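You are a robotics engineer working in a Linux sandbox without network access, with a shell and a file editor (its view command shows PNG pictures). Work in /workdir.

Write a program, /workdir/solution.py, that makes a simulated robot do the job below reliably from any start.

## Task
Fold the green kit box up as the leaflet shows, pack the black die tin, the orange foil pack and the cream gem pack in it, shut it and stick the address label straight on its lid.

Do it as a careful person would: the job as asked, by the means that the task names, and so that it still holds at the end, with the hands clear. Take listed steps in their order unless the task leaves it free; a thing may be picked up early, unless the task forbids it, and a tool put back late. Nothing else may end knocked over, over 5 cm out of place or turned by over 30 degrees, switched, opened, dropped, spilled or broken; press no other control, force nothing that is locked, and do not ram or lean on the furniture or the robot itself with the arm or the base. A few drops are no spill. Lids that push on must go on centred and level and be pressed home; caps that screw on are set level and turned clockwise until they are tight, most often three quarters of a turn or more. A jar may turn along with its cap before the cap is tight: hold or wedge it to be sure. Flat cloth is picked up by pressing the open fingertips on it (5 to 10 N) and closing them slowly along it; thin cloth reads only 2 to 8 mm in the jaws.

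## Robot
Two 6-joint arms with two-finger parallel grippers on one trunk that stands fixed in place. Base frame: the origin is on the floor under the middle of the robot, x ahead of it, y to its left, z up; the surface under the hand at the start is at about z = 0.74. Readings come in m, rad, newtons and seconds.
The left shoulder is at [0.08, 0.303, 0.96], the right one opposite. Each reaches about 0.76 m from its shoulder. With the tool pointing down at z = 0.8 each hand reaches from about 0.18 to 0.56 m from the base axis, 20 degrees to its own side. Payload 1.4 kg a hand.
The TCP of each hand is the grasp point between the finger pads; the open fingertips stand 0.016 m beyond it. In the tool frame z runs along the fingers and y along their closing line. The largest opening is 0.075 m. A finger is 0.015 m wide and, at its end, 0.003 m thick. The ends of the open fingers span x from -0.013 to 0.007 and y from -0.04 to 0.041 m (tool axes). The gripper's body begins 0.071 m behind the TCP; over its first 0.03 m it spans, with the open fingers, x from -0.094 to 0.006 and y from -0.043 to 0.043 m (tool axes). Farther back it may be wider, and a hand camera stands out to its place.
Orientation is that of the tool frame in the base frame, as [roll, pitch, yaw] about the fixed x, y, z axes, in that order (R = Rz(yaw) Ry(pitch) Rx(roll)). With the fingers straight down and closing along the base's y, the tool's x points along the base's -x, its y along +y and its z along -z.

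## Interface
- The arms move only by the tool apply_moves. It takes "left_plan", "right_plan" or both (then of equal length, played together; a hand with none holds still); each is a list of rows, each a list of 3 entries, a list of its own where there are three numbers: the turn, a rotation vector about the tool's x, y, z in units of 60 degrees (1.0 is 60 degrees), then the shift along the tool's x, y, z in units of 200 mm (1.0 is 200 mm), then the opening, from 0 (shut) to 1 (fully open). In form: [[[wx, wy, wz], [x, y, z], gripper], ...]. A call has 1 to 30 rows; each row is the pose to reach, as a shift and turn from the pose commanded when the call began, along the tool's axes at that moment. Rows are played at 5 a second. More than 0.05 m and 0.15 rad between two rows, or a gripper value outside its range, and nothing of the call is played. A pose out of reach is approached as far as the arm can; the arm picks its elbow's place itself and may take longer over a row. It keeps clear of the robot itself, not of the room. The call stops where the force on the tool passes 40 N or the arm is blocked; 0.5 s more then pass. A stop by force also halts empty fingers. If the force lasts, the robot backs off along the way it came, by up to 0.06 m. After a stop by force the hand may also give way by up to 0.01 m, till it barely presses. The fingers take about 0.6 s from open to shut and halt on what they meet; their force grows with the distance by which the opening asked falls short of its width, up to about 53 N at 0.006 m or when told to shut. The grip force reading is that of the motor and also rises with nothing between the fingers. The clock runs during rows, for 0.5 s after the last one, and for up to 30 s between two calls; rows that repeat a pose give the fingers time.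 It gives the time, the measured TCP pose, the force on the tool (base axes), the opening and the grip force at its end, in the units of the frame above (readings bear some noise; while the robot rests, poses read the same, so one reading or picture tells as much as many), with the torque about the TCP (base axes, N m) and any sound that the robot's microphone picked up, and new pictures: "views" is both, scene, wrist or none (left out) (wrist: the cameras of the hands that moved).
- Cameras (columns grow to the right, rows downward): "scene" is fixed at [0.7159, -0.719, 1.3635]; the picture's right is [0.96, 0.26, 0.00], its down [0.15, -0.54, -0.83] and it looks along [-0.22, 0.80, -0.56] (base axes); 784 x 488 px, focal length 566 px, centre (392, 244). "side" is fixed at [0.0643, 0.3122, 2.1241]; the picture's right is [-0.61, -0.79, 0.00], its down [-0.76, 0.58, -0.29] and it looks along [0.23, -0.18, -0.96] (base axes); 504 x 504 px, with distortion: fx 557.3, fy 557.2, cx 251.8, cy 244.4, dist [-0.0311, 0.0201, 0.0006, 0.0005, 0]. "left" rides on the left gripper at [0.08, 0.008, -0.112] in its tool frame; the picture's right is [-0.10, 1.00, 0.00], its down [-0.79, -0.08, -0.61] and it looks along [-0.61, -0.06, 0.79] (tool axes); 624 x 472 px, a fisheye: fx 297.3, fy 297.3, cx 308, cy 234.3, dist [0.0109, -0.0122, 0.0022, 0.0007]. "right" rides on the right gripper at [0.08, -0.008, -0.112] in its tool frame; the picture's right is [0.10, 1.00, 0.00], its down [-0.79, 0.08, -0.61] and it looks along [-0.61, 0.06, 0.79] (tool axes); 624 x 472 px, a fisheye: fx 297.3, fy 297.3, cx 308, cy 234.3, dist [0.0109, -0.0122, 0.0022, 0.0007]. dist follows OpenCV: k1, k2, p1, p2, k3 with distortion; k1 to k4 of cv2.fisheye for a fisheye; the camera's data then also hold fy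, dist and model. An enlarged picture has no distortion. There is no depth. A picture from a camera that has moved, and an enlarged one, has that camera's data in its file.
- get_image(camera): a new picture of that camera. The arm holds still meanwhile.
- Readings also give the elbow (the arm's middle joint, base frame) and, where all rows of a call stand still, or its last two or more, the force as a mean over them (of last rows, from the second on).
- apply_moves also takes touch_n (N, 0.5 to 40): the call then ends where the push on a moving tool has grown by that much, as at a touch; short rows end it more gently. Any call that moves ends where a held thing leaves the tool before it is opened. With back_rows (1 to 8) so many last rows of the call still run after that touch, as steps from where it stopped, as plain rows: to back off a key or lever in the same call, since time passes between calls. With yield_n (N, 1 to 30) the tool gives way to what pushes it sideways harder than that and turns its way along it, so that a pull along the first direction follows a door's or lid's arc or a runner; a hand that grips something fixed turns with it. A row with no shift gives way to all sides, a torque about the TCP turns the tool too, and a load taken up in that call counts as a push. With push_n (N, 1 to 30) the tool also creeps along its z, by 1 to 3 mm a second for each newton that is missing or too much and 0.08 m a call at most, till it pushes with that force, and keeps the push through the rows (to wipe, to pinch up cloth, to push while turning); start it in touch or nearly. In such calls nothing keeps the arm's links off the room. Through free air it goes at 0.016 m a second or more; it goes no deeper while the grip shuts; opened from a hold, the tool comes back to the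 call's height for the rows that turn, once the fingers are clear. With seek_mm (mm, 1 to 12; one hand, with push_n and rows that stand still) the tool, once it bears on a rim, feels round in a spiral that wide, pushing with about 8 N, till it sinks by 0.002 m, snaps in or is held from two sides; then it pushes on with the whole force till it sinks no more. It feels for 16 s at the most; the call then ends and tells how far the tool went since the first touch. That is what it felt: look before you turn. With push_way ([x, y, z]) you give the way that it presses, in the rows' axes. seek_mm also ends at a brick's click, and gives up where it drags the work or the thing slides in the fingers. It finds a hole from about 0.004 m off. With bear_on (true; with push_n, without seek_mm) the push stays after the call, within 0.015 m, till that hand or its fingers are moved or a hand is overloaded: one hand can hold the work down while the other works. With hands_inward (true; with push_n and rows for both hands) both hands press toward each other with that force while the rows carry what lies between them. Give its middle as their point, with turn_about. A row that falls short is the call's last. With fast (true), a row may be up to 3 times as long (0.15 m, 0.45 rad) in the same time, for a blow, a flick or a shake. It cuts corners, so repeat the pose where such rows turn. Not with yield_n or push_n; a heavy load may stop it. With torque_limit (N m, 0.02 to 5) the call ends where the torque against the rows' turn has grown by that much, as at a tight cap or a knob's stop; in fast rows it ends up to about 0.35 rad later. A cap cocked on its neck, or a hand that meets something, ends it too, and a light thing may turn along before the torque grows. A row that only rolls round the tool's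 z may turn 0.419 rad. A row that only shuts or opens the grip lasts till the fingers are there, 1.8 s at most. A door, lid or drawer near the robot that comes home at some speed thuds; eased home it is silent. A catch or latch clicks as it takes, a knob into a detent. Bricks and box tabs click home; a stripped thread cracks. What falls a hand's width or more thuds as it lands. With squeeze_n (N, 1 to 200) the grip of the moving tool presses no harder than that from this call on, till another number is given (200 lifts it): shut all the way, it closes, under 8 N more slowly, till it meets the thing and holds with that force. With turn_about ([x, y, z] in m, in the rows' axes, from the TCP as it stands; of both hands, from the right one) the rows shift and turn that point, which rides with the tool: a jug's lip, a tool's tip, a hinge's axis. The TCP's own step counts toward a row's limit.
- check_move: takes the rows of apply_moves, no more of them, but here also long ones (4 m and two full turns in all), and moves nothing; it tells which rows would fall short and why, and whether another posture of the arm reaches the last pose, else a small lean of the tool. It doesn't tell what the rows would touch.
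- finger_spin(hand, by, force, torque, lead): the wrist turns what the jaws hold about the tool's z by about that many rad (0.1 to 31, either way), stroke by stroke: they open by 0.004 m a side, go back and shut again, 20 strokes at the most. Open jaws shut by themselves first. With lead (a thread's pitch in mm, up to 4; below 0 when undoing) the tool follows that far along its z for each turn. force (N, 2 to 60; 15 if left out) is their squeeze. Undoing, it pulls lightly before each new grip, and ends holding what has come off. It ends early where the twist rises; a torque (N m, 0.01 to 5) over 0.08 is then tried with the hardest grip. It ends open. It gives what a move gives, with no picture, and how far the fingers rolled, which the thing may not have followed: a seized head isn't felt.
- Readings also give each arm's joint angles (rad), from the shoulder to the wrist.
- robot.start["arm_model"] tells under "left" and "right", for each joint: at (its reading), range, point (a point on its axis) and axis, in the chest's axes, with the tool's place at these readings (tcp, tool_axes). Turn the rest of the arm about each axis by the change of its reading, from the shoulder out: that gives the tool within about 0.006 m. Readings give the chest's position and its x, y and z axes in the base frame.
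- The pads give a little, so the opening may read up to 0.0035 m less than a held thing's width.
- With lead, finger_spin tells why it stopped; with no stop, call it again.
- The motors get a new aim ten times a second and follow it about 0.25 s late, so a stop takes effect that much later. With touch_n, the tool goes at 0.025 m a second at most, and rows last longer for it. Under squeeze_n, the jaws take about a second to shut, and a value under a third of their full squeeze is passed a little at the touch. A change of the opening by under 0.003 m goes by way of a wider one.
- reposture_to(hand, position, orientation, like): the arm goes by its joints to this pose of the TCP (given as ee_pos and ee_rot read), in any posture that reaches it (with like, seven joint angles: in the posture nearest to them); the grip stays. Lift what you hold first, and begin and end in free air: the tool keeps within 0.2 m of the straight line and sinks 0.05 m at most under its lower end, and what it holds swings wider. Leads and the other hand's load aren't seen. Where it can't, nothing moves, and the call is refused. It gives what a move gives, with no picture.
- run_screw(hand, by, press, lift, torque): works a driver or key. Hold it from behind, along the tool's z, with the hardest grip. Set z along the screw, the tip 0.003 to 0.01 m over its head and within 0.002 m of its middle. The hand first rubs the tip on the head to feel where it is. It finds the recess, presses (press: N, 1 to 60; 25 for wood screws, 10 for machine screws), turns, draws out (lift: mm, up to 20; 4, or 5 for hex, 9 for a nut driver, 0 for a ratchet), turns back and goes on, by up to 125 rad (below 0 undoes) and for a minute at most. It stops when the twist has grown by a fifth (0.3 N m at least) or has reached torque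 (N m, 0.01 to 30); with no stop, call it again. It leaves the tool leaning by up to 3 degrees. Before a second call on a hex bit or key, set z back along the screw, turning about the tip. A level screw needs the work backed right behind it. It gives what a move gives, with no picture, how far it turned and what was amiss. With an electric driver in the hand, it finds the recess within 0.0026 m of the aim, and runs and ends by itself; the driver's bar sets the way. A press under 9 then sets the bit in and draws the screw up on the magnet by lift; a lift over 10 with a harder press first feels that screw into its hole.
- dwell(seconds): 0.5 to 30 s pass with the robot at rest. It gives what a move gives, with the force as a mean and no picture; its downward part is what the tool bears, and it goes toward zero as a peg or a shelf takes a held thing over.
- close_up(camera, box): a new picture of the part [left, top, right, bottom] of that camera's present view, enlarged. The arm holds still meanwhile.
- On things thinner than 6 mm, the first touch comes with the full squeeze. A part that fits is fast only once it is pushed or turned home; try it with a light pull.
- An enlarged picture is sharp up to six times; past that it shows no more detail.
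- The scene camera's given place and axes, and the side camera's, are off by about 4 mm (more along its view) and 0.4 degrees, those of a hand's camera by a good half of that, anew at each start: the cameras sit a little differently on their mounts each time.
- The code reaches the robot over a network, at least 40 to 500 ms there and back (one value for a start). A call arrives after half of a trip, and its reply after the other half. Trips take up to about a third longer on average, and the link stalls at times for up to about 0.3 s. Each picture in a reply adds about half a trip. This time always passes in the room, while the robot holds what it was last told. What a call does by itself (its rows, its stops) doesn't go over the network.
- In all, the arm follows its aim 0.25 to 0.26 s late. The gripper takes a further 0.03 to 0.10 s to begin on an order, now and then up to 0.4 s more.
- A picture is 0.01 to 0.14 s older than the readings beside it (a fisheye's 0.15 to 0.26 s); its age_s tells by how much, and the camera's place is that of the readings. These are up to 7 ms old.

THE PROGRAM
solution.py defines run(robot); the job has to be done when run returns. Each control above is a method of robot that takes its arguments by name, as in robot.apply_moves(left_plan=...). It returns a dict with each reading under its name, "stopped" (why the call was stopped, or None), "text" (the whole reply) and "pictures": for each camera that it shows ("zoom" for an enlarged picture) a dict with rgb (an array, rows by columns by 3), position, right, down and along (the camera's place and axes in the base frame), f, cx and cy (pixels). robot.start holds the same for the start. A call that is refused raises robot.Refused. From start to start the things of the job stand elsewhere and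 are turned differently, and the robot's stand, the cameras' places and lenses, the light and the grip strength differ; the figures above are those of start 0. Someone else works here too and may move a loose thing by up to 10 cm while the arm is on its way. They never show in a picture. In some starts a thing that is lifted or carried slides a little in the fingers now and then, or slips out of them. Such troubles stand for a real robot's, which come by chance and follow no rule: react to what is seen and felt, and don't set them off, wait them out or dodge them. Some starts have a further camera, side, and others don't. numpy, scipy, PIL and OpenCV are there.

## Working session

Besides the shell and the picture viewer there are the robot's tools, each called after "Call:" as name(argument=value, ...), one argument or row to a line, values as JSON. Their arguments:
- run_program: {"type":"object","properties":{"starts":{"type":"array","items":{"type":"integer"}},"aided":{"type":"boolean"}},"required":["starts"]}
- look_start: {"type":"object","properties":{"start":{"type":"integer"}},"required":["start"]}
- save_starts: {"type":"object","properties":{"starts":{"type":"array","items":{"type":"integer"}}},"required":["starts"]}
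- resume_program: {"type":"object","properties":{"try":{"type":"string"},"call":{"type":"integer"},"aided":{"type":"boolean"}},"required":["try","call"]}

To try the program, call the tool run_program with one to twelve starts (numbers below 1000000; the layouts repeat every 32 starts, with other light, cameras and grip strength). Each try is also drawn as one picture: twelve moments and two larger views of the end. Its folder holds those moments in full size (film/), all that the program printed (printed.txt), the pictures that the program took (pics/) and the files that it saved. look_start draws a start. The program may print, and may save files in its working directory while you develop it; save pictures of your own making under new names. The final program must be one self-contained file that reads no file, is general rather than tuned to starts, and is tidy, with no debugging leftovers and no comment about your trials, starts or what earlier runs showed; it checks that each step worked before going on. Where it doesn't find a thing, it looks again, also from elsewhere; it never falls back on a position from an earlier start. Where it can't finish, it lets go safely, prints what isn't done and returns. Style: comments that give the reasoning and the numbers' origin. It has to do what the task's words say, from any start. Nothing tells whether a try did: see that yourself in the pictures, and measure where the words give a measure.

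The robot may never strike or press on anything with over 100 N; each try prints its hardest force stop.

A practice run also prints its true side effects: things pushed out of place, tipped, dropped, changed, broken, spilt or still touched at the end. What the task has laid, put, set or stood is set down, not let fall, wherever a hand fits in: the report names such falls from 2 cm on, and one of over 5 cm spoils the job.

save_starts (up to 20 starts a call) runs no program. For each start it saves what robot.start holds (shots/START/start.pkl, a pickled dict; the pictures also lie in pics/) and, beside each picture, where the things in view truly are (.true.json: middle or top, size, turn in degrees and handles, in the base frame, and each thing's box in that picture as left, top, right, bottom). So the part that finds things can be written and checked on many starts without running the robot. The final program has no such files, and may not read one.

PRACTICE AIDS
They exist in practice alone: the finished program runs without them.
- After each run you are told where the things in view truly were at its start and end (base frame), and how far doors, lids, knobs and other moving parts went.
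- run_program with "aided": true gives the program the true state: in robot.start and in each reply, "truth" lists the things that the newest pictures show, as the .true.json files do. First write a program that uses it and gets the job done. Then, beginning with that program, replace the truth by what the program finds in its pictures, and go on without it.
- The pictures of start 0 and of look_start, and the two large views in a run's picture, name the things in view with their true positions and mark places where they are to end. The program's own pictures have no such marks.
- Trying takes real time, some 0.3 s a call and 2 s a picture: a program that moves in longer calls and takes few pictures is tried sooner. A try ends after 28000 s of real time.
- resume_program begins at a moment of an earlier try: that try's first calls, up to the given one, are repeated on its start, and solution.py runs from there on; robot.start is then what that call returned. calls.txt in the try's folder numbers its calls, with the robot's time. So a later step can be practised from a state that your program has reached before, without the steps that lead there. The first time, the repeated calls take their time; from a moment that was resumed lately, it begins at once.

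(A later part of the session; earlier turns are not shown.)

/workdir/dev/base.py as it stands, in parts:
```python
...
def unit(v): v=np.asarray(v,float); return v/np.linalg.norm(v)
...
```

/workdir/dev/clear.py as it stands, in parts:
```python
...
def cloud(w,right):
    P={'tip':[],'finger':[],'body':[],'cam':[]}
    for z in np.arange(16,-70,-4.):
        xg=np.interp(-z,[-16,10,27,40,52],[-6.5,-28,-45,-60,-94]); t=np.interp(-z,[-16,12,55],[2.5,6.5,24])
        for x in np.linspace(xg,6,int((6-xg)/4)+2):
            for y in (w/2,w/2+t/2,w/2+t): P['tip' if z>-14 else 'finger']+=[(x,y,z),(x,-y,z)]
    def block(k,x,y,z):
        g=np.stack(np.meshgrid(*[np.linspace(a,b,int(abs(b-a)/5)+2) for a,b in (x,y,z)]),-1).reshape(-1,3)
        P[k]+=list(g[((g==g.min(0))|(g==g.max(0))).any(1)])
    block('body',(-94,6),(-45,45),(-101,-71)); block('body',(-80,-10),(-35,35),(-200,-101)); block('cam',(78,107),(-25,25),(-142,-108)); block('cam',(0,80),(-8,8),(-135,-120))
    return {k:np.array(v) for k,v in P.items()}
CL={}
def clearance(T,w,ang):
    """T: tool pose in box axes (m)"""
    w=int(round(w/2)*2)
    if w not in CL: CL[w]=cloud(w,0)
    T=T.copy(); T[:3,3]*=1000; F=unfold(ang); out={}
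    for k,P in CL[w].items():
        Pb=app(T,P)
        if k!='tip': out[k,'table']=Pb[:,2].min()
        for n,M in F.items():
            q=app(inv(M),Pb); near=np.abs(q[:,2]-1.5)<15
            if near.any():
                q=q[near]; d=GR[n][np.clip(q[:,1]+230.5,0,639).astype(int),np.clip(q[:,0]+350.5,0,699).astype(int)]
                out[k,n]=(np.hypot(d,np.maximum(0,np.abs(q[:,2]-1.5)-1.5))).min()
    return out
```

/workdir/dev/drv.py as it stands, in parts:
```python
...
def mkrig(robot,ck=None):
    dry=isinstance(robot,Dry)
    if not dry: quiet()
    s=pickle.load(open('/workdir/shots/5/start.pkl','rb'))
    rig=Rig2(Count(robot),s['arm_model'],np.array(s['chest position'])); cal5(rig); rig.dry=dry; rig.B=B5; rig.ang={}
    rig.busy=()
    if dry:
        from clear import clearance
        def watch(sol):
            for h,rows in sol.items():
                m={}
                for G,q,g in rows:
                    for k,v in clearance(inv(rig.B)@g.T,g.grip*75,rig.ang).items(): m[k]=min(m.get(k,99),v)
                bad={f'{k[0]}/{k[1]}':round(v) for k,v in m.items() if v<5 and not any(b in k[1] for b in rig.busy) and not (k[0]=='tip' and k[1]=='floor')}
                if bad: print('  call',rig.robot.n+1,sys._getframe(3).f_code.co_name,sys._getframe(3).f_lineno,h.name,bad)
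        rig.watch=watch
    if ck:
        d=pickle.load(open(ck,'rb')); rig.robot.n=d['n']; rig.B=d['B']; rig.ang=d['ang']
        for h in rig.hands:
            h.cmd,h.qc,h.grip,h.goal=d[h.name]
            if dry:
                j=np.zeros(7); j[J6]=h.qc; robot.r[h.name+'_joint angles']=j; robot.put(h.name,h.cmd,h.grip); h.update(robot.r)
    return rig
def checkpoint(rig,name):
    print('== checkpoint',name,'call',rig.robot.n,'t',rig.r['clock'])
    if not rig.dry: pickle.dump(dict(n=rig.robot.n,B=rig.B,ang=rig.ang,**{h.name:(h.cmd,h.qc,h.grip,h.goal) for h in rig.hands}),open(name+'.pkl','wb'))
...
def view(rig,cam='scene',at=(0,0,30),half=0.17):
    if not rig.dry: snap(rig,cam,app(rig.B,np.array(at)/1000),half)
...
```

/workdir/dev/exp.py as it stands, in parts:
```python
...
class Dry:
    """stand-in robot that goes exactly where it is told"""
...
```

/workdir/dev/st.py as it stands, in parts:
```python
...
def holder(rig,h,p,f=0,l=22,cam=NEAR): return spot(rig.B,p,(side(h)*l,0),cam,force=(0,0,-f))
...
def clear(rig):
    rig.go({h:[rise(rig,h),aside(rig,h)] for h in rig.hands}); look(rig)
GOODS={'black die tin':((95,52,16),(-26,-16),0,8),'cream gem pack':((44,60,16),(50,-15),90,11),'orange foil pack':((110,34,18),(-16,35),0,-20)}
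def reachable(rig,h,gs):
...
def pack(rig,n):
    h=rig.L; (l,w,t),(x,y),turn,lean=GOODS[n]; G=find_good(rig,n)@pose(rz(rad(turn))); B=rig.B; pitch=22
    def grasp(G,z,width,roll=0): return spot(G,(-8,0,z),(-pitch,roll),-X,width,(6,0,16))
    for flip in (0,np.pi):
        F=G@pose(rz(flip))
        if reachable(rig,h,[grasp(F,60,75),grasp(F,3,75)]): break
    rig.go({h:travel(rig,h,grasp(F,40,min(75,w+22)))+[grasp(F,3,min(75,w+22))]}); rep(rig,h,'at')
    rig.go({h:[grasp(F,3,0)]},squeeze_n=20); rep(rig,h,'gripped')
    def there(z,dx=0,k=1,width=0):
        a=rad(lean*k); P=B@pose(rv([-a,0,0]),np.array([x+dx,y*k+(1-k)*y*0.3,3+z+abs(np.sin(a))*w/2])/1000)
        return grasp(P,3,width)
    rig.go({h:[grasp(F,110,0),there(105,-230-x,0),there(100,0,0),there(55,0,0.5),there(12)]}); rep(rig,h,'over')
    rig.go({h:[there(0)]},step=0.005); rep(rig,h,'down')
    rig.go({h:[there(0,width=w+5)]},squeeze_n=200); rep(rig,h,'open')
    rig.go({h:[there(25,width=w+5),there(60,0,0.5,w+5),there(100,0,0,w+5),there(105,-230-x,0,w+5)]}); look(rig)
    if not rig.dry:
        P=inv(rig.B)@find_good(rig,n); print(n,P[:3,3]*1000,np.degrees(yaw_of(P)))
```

View /tmp/a.png

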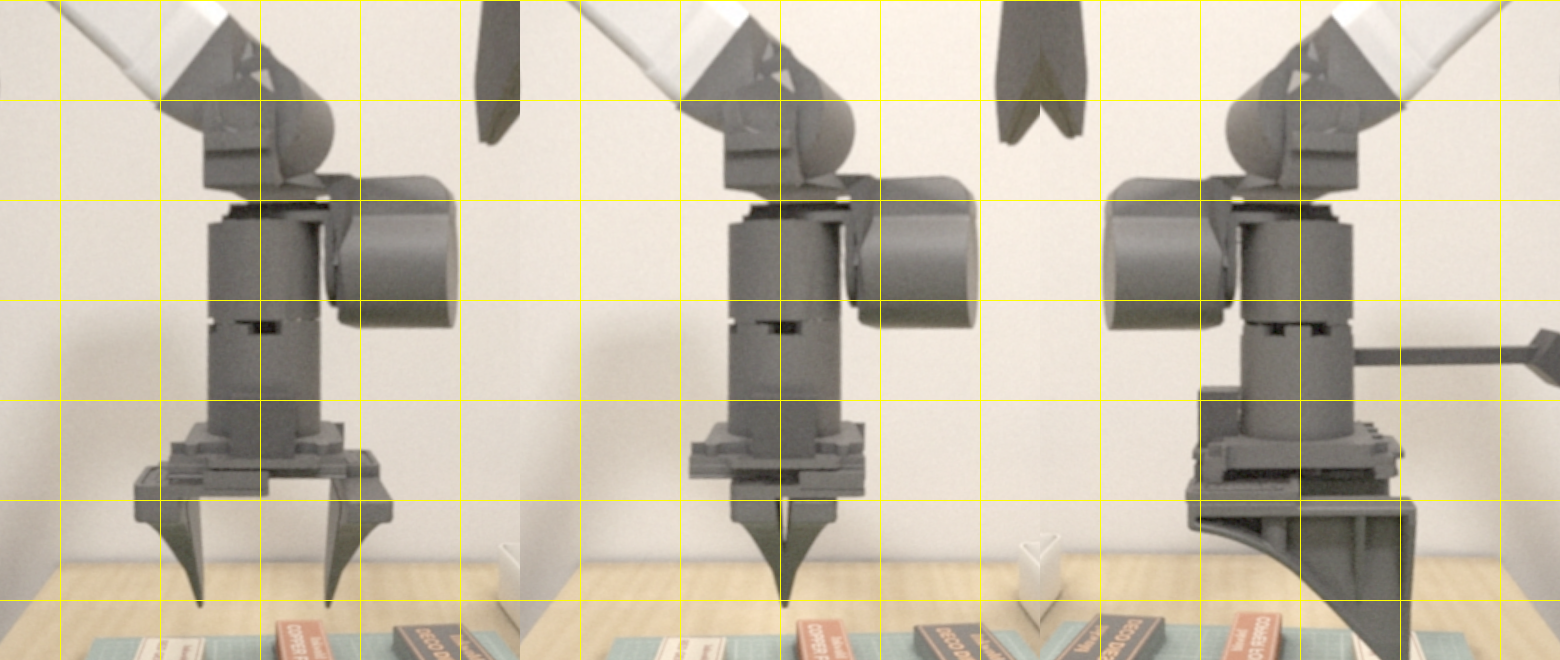

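```bash
cd /workdir
python - <<'E'
s=open('dev/clear.py').read()
s=s.replace("t=np.interp(-z,[-16,12,55],[2.5,6.5,24])","t=np.interp(-z,[-16,12,30,46,50],[2.5,6.5,12,21,30])")
s=s.replace("block('body',(-94,6),(-45,45),(-101,-71)); block('body',(-80,-10),(-35,35),(-200,-101))","block('body',(-94,6),(-45,45),(-88,-71)); block('body',(-94,-70),(-16,16),(-106,-88)); block('body',(-72,-16),(-27,27),(-200,-88))")
s=s.replace("def clearance(T,w,ang):","""def wrist(kin,q):
    F,J,P=kin.fk(q,True); A=J[3:].T; out=[]; c=app(F,[-0.044,0,0]); z=F[:3,2]
    c=c+z*((P[4]-c)@z); a=A[4]*MOTOR; u=A[3]; v=np.cross(a,u); t=np.linspace(0,6.28,24)[:,None]; ring=np.cos(t)*u+np.sin(t)*v
    for d in np.linspace(0.035,0.097,8): out.append(c+a*d+ring*0.03)
    out.append(c+a*0.097+ring*0.015)
    e=unit(P[2]-P[3]); v=np.cross(e,u); p4=P[3]+u*((c-P[3])@u)
    for d in np.arange(-0.035,0.25,0.01): out.append(p4+e*d+(np.cos(t)*u+np.sin(t)*v)*0.034)
    return np.vstack(out)
MOTOR=1
def clearance(T,w,ang,arm=None):""").replace("    for k,P in CL[w].items():\n        Pb=app(T,P)","    for k,P in list(CL[w].items())+[('arm',None)]:\n        Pb=app(T,P) if k!='arm' else arm*1000")
open('dev/clear.py','w').write(s)
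s=open('dev/drv.py').read()
s=s.replace("from clear import clearance","from clear import clearance,wrist").replace("g.grip*75,rig.ang)","g.grip*75,rig.ang,app(inv(rig.B),wrist(h.kin,q)))")
open('dev/drv.py','w').write(s)
s=open('dev/st.py').read()
s=s.replace("((95,52,16),(-26,-16),0,8),'cream gem pack':((44,60,16),(50,-15),90,11),'orange foil pack':((110,34,18),(-16,35),0,-20)","((95,52,16),(25,-14),0,0),'cream gem pack':((44,60,16),(-50,-14),90,0),'orange foil pack':((110,34,18),(16,35),0,-22)").replace("pitch=22","pitch=6").replace("(-8,0,z)","(-4,0,z)").replace("grasp(F,3,","grasp(F,6,").replace("grasp(P,3,","grasp(P,6,").replace("y*k+(1-k)*y*0.3","y*k-(1-k)*22")
open('dev/st.py','w').write(s)
E
cat > solution.py <<'E'
import sys
sys.path.insert(0,'/workdir/dev')
from st import *
def run(robot):
    rig=mkrig(robot,'/workdir/runs/039_start5/tray.pkl')
    for n in GOODS: pack(rig,n)
    checkpoint(rig,'packed'); view(rig,'side')
if __name__=='__main__': run(Dry())
E
python - <<'E'
import sys; sys.path.insert(0,'/workdir/dev')
from st import *
rig=mkrig(Dry())
for h in rig.hands:
    F,J,P=h.kin.fk(h.q,True); print(J[3:].T[4], app(inv(F),P[3:]))
E
python solution.py | cut -c1-200
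```

```text
[ 0.9824 -0.187   0.0046] [[-0.0441  0.0003 -0.2403]
 [-0.0828 -0.0073 -0.1663]
 [-0.044   0.     -0.131 ]]
[-0.9356  0.3532  0.0006] [[-0.0437 -0.0006 -0.2403]
 [-0.081  -0.0137 -0.1662]
 [-0.044  -0.     -0.131 ]]
    gap 6 [4, 1]
  call 177 pack 202 left {'finger/right wall top': 5}
  call 178 pack 203 left {'finger/front wall': 0, 'finger/right wall top': 5}
    gap 6 [4, 1]
  call 185 pack 202 left {'arm/tuck flap': 4}
  call 186 pack 203 left {'finger/front wall': 0, 'arm/tuck flap': 4}
  call 193 pack 202 left {'finger/right outer wall': 5, 'finger/right wall top': 1, 'finger/right inner wall': 2}
  call 194 pack 203 left {'finger/right front ear': 0, 'finger/right outer wall': 0, 'finger/right wall top': 0, 'finger/right inner wall': 0}
== checkpoint packed call 196 t 0.0
```

```bash
cd /workdir && ls dev && wc -l dev/*.py && cat solution.py
```

```text
__pycache__
base.py
box.py
clear.py
colfit.py
drv.py
exp.py
exp2.py
fit0.py
fit1.py
lg.sh
maps.py
mont.py
mot.py
mot2.py
rect0.py
st.py
stiff.py
   67 dev/base.py
   25 dev/box.py
   40 dev/clear.py
   31 dev/colfit.py
   63 dev/drv.py
   70 dev/exp.py
   54 dev/exp2.py
   73 dev/fit0.py
   32 dev/fit1.py
   17 dev/maps.py
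   13 dev/mont.py
   79 dev/mot.py
   70 dev/mot2.py
   15 dev/rect0.py
  206 dev/st.py
   12 dev/stiff.py
  867 total
import sys
sys.path.insert(0,'/workdir/dev')
from st import *
def run(robot):
    rig=mkrig(robot,'/workdir/runs/039_start5/tray.pkl')
    for n in GOODS: pack(rig,n)
    checkpoint(rig,'packed'); view(rig,'side')
if __name__=='__main__': run(Dry())
```

```bash
cd /workdir && cat dev/st.py
```

```text
from drv import *
NEAR=np.array([0,-1.]); X=np.array([1.,0])
def attitude(cam,lean):
    c=np.r_[unit(cam),0]; up=np.array([0,0,1.]); p=np.cross(up,c); l=np.r_[lean,0]
    return rv(-c*rad(l@p))@rv(p*rad(l@c))@np.array([c,np.cross(-up,c),-up]).T
def spot(B,p,lean=(0,0),cam=NEAR,width=0,point=(0,0,16),force=(0,0,0)):
    R=B[:3,:3]@attitude(cam,lean); at=np.array(point)/1000
    return Goal(pose(R,app(B,np.array(p)/1000)-R@at),width/75,B[:3,:3]@np.array(force,float),at)
def side(h): return 1 if h.name=='right' else -1
def other(rig,h): return rig.L if h is rig.R else rig.R
def hand(rig,s): return rig.R if s>0 else rig.L
def aside(rig,h,x=200,y=-20,z=130): return spot(rig.B,(side(h)*x,y,z),(side(h)*10,0))
def rise(rig,h,z=110):
    g=h.goal or Goal(h.aim,h.grip); d=max(0,z/1000+0.74-app(g.T,TIP)[2])
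    return g.but(force=(0,0,0)).shifted([0,0,d])
def travel(rig,h,g,z=110):
    """up, across, and to g"""
    d=max(0,z/1000+0.74-app(g.T,TIP)[2])
    return [rise(rig,h,z),g.shifted([0,0,d]),g]
def prise(rig,h,hinge,out,length,cam,top,pitch=0,squeeze=12,down=24,now=0,z=110,seek=False):
    B=rig.B; out=np.array(out,float); hinge=np.array(hinge,float); cam=np.array(cam,float)
    sg=-np.sign(attitude(cam,(0,0))[:2,1]@out); w0=min(75,length+7)
    def at(b,w,ask,dz=0,f=0,shift=0):
        return spot(B,np.r_[hinge+out*(length-w+shift),3+dz],out*(np.degrees(3/w)-b)+cam*pitch,cam,ask,(min(pitch,6),sg*(w/2+1),16),(0,0,-f))
    def mid(g): return g.but(at=g.at*[1,0,1])
    sh=-3 if seek else 3
    if seek:
        def edge(x,dz,f=0): return spot(B,np.r_[hinge+out*(length+x),dz],out*6,cam,75,(0,-sg*37.5,16),(0,0,-f))
        rig.go({h:travel(rig,h,edge(6,14),z)}); rig.go({h:[edge(6,0,2),edge(-3,0,2)]},step=0.005); rep(rig,h,'edge')
        rig.go({h:[mid(at(0,w0,w0,0,down/2,sh)),mid(at(0,w0,w0,0,down,sh))]})
        hinge=hinge-out*2; sh=-1
    else:
        rig.go({h:travel(rig,h,at(0,w0,w0,14,shift=3),z)})
        rig.go({h:[at(0,w0,w0,0,shift=3),mid(at(0,w0,w0,0,down/2,3)),mid(at(0,w0,w0,0,down,3))]},step=0.007)
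    rig.go({h:[mid(at(0,w0,length-8,0,down,sh))]},squeeze_n=squeeze); rep(rig,h,'squeezed'); w=length if rig.dry else h.width*1000
    rig.go({h:[at(b,w,length-8,0,down) for b in np.linspace(0,top,int(top/6)+2)]}); rep(rig,h,'rolled')
    rig.go({h:[at(top,w,75,0,5),at(top,w,75,10),at(top/2,w,75,70)]},squeeze_n=200)
def holder(rig,h,p,f=0,l=22,cam=NEAR): return spot(rig.B,p,(side(h)*l,0),cam,force=(0,0,-f))
def press(rig,h,p,f=25,z=110,l=22,cam=NEAR):
    rig.go({h:travel(rig,h,holder(rig,h,(*p,16),0,l,cam),z)})
    rig.go({h:[holder(rig,h,(*p,4),0,l,cam),holder(rig,h,(*p,3),f/2,l,cam),holder(rig,h,(*p,2),f,l,cam)]},step=0.006); rep(rig,h,'press')
def elastic(a): return np.minimum(a/10,1)
CREASE=1.8   # N mm per mm of crease
def name(s,n): return ('right ' if s>0 else 'left ')+n
def expect(rig,n,a):
    if rig.dry: rig.ang[n]=a
def fold(rig,h,hinge,out,length,span,cam,to,leans,z=110,r1=None,peek=False,preload=0,z0=1,wait=0,extra=0):
    B=rig.B; out=np.array(out,float); hinge=np.r_[hinge,1.5]; r1=r1 or length-15
    def at(a,r,dz=0,push=1,fr=0):
        e=np.r_[out*cd(a),sd(a)]; t=np.r_[-out*sd(a),cd(a)]
        l=[np.interp(a,[x[0] for x in leans],[x[1][k] for x in leans]) for k in (0,1)]
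        return spot(B,hinge+e*r-t*np.interp(a,[0,40,90],[0,4,8])+[0,0,dz],l,cam,force=t*push*CREASE*span*elastic(a)/r-e*fr)
    rig.go({h:travel(rig,h,at(0,length+8,15),z)})
    rig.go({h:[at(0,length+6,z0),at(0,length-8,z0,fr=preload)]},step=0.006); rep(rig,h,'under')
    arc=np.linspace(0,to,int(to/13)+1)[1:]; path=[at(a,np.interp(a,[10,55],[length-9,r1]),fr=np.interp(a,[25,50],[preload,0])) for a in arc]
    if extra: path.append(at(to,r1,push=1+extra*r1/(CREASE*span*elastic(to))))
    if peek:
        for part in np.array_split(np.arange(len(arc)),4): rig.go({h:[path[i] for i in part]}); rep(rig,h,round(arc[part[-1]])); look(rig,h.name,True)
    else: rig.go({h:path}); rep(rig,h,'folded')
    if wait: rig.robot.dwell(seconds=wait); rep(rig,h,'waited'); look(rig,h.name,True)
    rig.go({h:[at(a,r1,push=0) for a in np.linspace(to-15,65,4)]+[at(65,r1,55,0)]})
def prise_all(rig):
    for s in (1,-1):
        h=hand(rig,s); rig.busy=('inner wall','wall top','outer wall')
        prise(rig,h,(s*167.4,0),(s,0),73.8,NEAR,42,seek=True); look(rig); expect(rig,name(s,'wall top'),15); rig.busy=('back',)
        prise(rig,h,(s*95,90),(s,0),57.4,NEAR,36,pitch=25,z=60); expect(rig,name(s,'back ear'),12); rig.busy=()
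        rig.go({h:[rise(rig,h),aside(rig,h)]})
    look(rig)
def back_ears(rig):
    for s in (1,-1):
        h=hand(rig,s); o=other(rig,h); rig.busy=(name(s,'back ear'),)
        press(rig,o,(-s*42,28),l=20)
        fold(rig,h,(s*95,90),(s,0),57.4,63,NEAR,164,[(0,(s*42,0)),(60,(s*35,0)),(120,(s*25,0))])
        expect(rig,name(s,'back ear'),85); rig.busy=()
        rig.go({h:[rise(rig,h),aside(rig,h)],o:[rise(rig,o),aside(rig,o)]}); look(rig)
def front_wall(rig):
    h=rig.L; o=rig.R; rig.busy=('front',)
    for k in range(2):
        prise(rig,h,(-40,-61.5),NEAR,69.4,-X,36 if k else 24,pitch=10,squeeze=14,down=26,z=60 if k else 110)
    look(rig); press(rig,o,(55,30))
    fold(rig,h,(-40,-61.5),NEAR,69.4,190,-X,146,[(0,(-15,-5)),(60,(-20,-15)),(120,(-25,-15))],preload=4,z0=2,wait=6,extra=5)
    expect(rig,'front wall',90); rig.busy=()
    rig.go({h:[rise(rig,h)],o:[rise(rig,o),aside(rig,o)]}); look(rig)

from box import unfold
def yaw_of(B): return np.arctan2(B[1,0],B[0,0])
def wrap(a): return (a+np.pi)%(2*np.pi)-np.pi
def drag(rig,turn,shift,f=8):
    W=pose(rz(-np.pi/2),rig.B[:3,3]); sh=W[:3,:3].T@np.r_[shift,0]*1000
    def at(h,t,z,down=0,pull=0):
        p=lambda t: rz(turn*(t-0.5))@[side(h)*115,0,0]+sh*t
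        u=unit(p(t+0.01)-p(t))
        return spot(W,p(t)+[0,0,z],(side(h)*20,-10),force=u*pull-[0,0,down])
    rig.go({h:travel(rig,h,at(h,0,14),40) for h in rig.hands})
    rig.go({h:[at(h,0,3),at(h,0,2,f)] for h in rig.hands},step=0.006)
    rig.go({h:[at(h,t,2,f,0.6*f) for t in np.linspace(0,1,7)]+[at(h,1,3,f/3),at(h,1,25)] for h in rig.hands},step=0.015)
def place(rig,x,y):
    for k in range(12):
        e=wrap(-np.pi/2-yaw_of(rig.B)); d=np.array([x,y])-rig.B[:2,3]
        if abs(e)<rad(3) and np.abs(d).max()<0.008 or rig.dry and k: break
        drag(rig,np.clip(2*e,-1.1,1.1),1.9*d*min(1,0.05/np.linalg.norm(d))); look(rig)
    if rig.dry: rig.B=pose(rz(-np.pi/2),[x,y,0.74])
def pinch(rig,h,g,gap=30,squeeze=200,z=110,back=35):
    up=g.but(grip=gap/75); pre=up.shifted(-g.T[:3,2]*back/1000)
    rig.go({h:travel(rig,h,pre,z)+[up]})
    rig.go({h:[g.but(grip=0)]},squeeze_n=squeeze); rep(rig,h,'pinched')
def unpinch(rig,h,gap=22,back=45):
    g=h.goal.but(grip=gap/75,force=(0,0,0)); rig.go({h:[g,g,g.shifted(-g.T[:3,2]*back/1000)]},squeeze_n=200)
def front_ear(rig,s,to=153):
    h=hand(rig,s); o=other(rig,h); B=rig.B; rig.busy=('front wall',)
    a0=rig.ang['front wall']; F=unfold({'front wall':a0})['front wall']
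    rig.go({h:[rise(rig,h),aside(rig,h)]}); pinch(rig,o,spot(B,app(F,(-s*62,-61.5-42,1.5)),(-s*30,a0-90),-s*X))
    rig.busy=(name(s,'front ear'),)
    def at(a,push=1,v=42,r=43,off=0):
        e=np.array([s*cd(a),0,sd(a)]); t=np.array([-s*sd(a),0,cd(a)])
        off+=np.interp(a,[0,60,90,160],[20,14,5,8])
        return spot(B,app(F,(s*95,-61.5-v,1.5)+e*r-t*off),(s*np.interp(a,[0,90],[10,22]),a0-90),force=F[:3,:3]@t*push*CREASE*63/r*elastic(a))
    rig.go({h:travel(rig,h,at(0,off=8))})
    rig.go({h:[at(a) for a in np.linspace(0,to,13)]}); rep(rig,h,'ear'); look(rig,h.name,True)
    rig.go({h:[at(a,0) for a in np.linspace(to-15,70,4)]+[at(70,0,110)]})
    expect(rig,name(s,'front ear'),85); rig.busy=('front wall',); unpinch(rig,o); rig.busy=()
    rig.go({h:[rise(rig,h),aside(rig,h)],o:[rise(rig,o),aside(rig,o)]}); look(rig)
def raise_back(rig,h,to=88,half=46):
    o=other(rig,h); B=rig.B; rig.busy=('back ear',)
    def at(k,a,lean,u,v,down=3):
        F=unfold({'back wall':a})['back wall']
        return spot(B,app(F,(side(k)*95.5,61.5+v,1.5+u)),(0,-lean),force=(0,0,-down))
    def turn(k,a0,a1,lean,u,v):
        for a in np.linspace(a0,a1,8)[1:] if rig.dry else ():
            expect(rig,'back wall',a); rig.go({k:[at(k,a,lean+a-a0,u,v)]})
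        if not rig.dry: rig.go({k:[at(k,a,lean+a-a0,u,v) for a in np.linspace(a0,a1,8)[1:]]})
        rep(rig,k,'turned'); look(rig)
    pinch(rig,o,at(o,0,5,28,32,0)); turn(o,0,half,5,28,32); B=rig.B; a=rig.ang['back wall']
    pinch(rig,h,at(h,a,a-43,36,32,0),z=140); unpinch(rig,o,back=60)
    rig.go({o:[spot(B,(side(o)*140,-10,120),(side(o)*10,-35)),spot(B,(side(o)*220,-30,110),(side(o)*10,-20))]})
    turn(h,a,to,a-43,36,32)
    rig.go({h:[h.goal.but(force=(0,0,-9))]}); rep(rig,h,'held'); look(rig); rig.busy=()
def roll(rig,h,y=-12,peek=True,d0=13,N0=14):
    s=side(h); B=rig.B; sg=-s*np.sign(attitude(NEAR,(0,0))[0,1]); N=[name(s,n) for n in ('outer wall','wall top','inner wall')]; rig.busy=N
    def at(a,b,c,d,lean,w=0,f=0,off=2.7,dz=0,pitch=24,along=0,inward=0):
        F=unfold(dict(zip(N,(a,b,c))))[N[2]]; p=app(F,(s*(174.1+d),y,1.5-off))+[0,0,dz]
        if w is None: w=min(75,(99-s*p[0])/cd(lean))
        return spot(B,p,(s*lean,-pitch),NEAR,w,(min(6,pitch/3),sg*(w/2+1),16),F[:3,2]*f+F[:3,0]*s*along-[s*inward,0,0])
    c0=rig.ang[N[2]]
    def edge(a,b,c,over,f=0,dz=0,pitch=10):
        F=unfold(dict(zip(N,(a,b,c))))[N[2]]
        return spot(B,app(F,(s*(241.2-over),y,0))+[0,0,dz],(s*32,-pitch),NEAR,0,(0,sg*4.5,4),F[:3,2]*f)
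    rig.go({h:travel(rig,h,edge(0,0,c0,-10,dz=8))})
    rig.go({h:[edge(0,0,c0,-8),edge(0,0,c0,4)]},step=0.006); rep(rig,h,'under')
    parts=[[edge(4,2,c0+4,4,1),edge(12,3,c0+5,4,1.5),edge(24,3,c0+5,4,1.5,pitch=14),edge(36,3,c0+5,4,1.5,pitch=18)],[at(52,3,c0+5,52,32,f=2),at(65,3,c0+5,46,32,f=2),at(78,3,c0+5,36,30,f=2),at(90,4,c0+5,d0+8,30,f=3)],
      [at(90,12,22,d0,30,25,f=N0,along=-4)],[at(90,30,22,d0,30,25,f=N0,along=-2),at(90,50,22,d0,30,25,f=N0)],[at(90,70,22,d0,30,25,f=N0,inward=2),at(90,90,22,d0,30,None,f=N0,inward=6)],
      [at(90,90,24,26,22,None,f=8,inward=6),at(90,90,28,38,12,None,f=6,inward=5)],[at(90,90,50,42,0,None,f=5,inward=4),at(90,90,68,44,0,None,f=5,inward=4)]]
    for p in parts:
        rig.go({h:p}); rep(rig,h,'roll')
    look(rig,'side',True)
def squeeze(rig,h,y=-12):
    s=side(h); at=lambda z,w=0,f=0: spot(rig.B,(s*95,y,z),(0,-24),NEAR,w,force=(0,0,-f))
    rig.go({h:[at(28,16),at(26,0)]},squeeze_n=30); rep(rig,h,'shut'); look(rig,'side',True)
    rig.go({h:[at(24,0,4),at(22,0,8),at(19,0,8)]},squeeze_n=8); rep(rig,h,'eased'); look(rig,'side',True)
    for n in ('outer wall','wall top','inner wall'): expect(rig,name(s,n),90)
def seat(rig,h,y=-8,forces=(12,22)):
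    s=side(h); rig.busy=[name(s,n) for n in ('outer wall','wall top','inner wall')]
    at=lambda z,f=0: spot(rig.B,(s*90,y,z),(0,-8),s*X,0,force=(0,0,-f))
    rig.go({h:[rise(rig,h,95),at(95),at(79)]})
    for f in forces:
        rig.go({h:[at(73,f/4),at(72,f)]},step=0.004); rep(rig,h,'seat'); look(rig,'side',True)
    rig.go({h:[at(100)]}); look(rig)
def square_front(rig,h):
    s=side(h); at=lambda y,z,f=0: spot(rig.B,(s*75,y,z),(s*20,-15),s*X,0,force=(0,f,0))
    rig.busy=('front wall',); rig.go({h:[rise(rig,h,100),at(-82,100),at(-82,55)]})
    rig.go({h:[at(-68,55),at(-63,55,3)]},step=0.007); look(rig); rig.go({h:[at(-80,55),at(-80,100)]}); look(rig)
def hold_front(rig,h,f=10):
    s=side(h); B=rig.B; rig.busy=('front wall',)
    def at(a,f=0): return spot(B,app(unfold({'front wall':a})['front wall'],(s*55,-61.5-42,1.5)),(s*30,a-90),s*X,force=(0,0,-f))
    pinch(rig,h,at(rig.ang['front wall'])); expect(rig,'front wall',90); rig.go({h:[at(90,f/2),at(90,f)]}); rep(rig,h,'front held'); look(rig); rig.busy=()
def clear(rig):
    rig.go({h:[rise(rig,h),aside(rig,h)] for h in rig.hands}); look(rig)
GOODS={'black die tin':((95,52,16),(25,-14),0,0),'cream gem pack':((44,60,16),(-50,-14),90,0),'orange foil pack':((110,34,18),(16,35),0,-22)}
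def reachable(rig,h,gs):
    q=h.qc
    try:
        for g in gs: q=rig.command(h,g,q)[1]
    except RuntimeError: return False
    return (np.minimum(q-h.kin.lim[:,0],h.kin.lim[:,1]-q)>0.03).all()
import glob
TRUE5=sum([(lambda d: d if isinstance(d,list) else d['things'])(json.load(open(f))) for f in glob.glob('/workdir/shots/5/pics/*.true.json')],[])
def find_good(rig,n):
    r=rig.robot.get_image(camera='side'); t=[t for t in r['truth']+TRUE5 if t['name']==n][0]
    return pose(rz(rad(t['yaw'])),[*t['centre'][:2],t['foot_top_z'][0]])
def pack(rig,n):
    h=rig.L; (l,w,t),(x,y),turn,lean=GOODS[n]; G=find_good(rig,n)@pose(rz(rad(turn))); B=rig.B; pitch=6
    def grasp(G,z,width,roll=0): return spot(G,(-4,0,z),(-pitch,roll),-X,width,(6,0,16))
    for flip in (0,np.pi):
        F=G@pose(rz(flip))
        if reachable(rig,h,[grasp(F,60,75),grasp(F,6,75)]): break
    rig.go({h:travel(rig,h,grasp(F,40,min(75,w+22)))+[grasp(F,6,min(75,w+22))]}); rep(rig,h,'at')
    rig.go({h:[grasp(F,6,0)]},squeeze_n=20); rep(rig,h,'gripped')
    def there(z,dx=0,k=1,width=0):
        a=rad(lean*k); P=B@pose(rv([-a,0,0]),np.array([x+dx,y*k-(1-k)*22,3+z+abs(np.sin(a))*w/2])/1000)
        return grasp(P,6,width)
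    rig.go({h:[grasp(F,110,0),there(105,-230-x,0),there(100,0,0),there(55,0,0.5),there(12)]}); rep(rig,h,'over')
    rig.go({h:[there(0)]},step=0.005); rep(rig,h,'down')
    rig.go({h:[there(0,width=w+5)]},squeeze_n=200); rep(rig,h,'open')
    rig.go({h:[there(25,width=w+5),there(60,0,0.5,w+5),there(100,0,0,w+5),there(105,-230-x,0,w+5)]}); look(rig)
    if not rig.dry:
        P=inv(rig.B)@find_good(rig,n); print(n,P[:3,3]*1000,np.degrees(yaw_of(P)))
```

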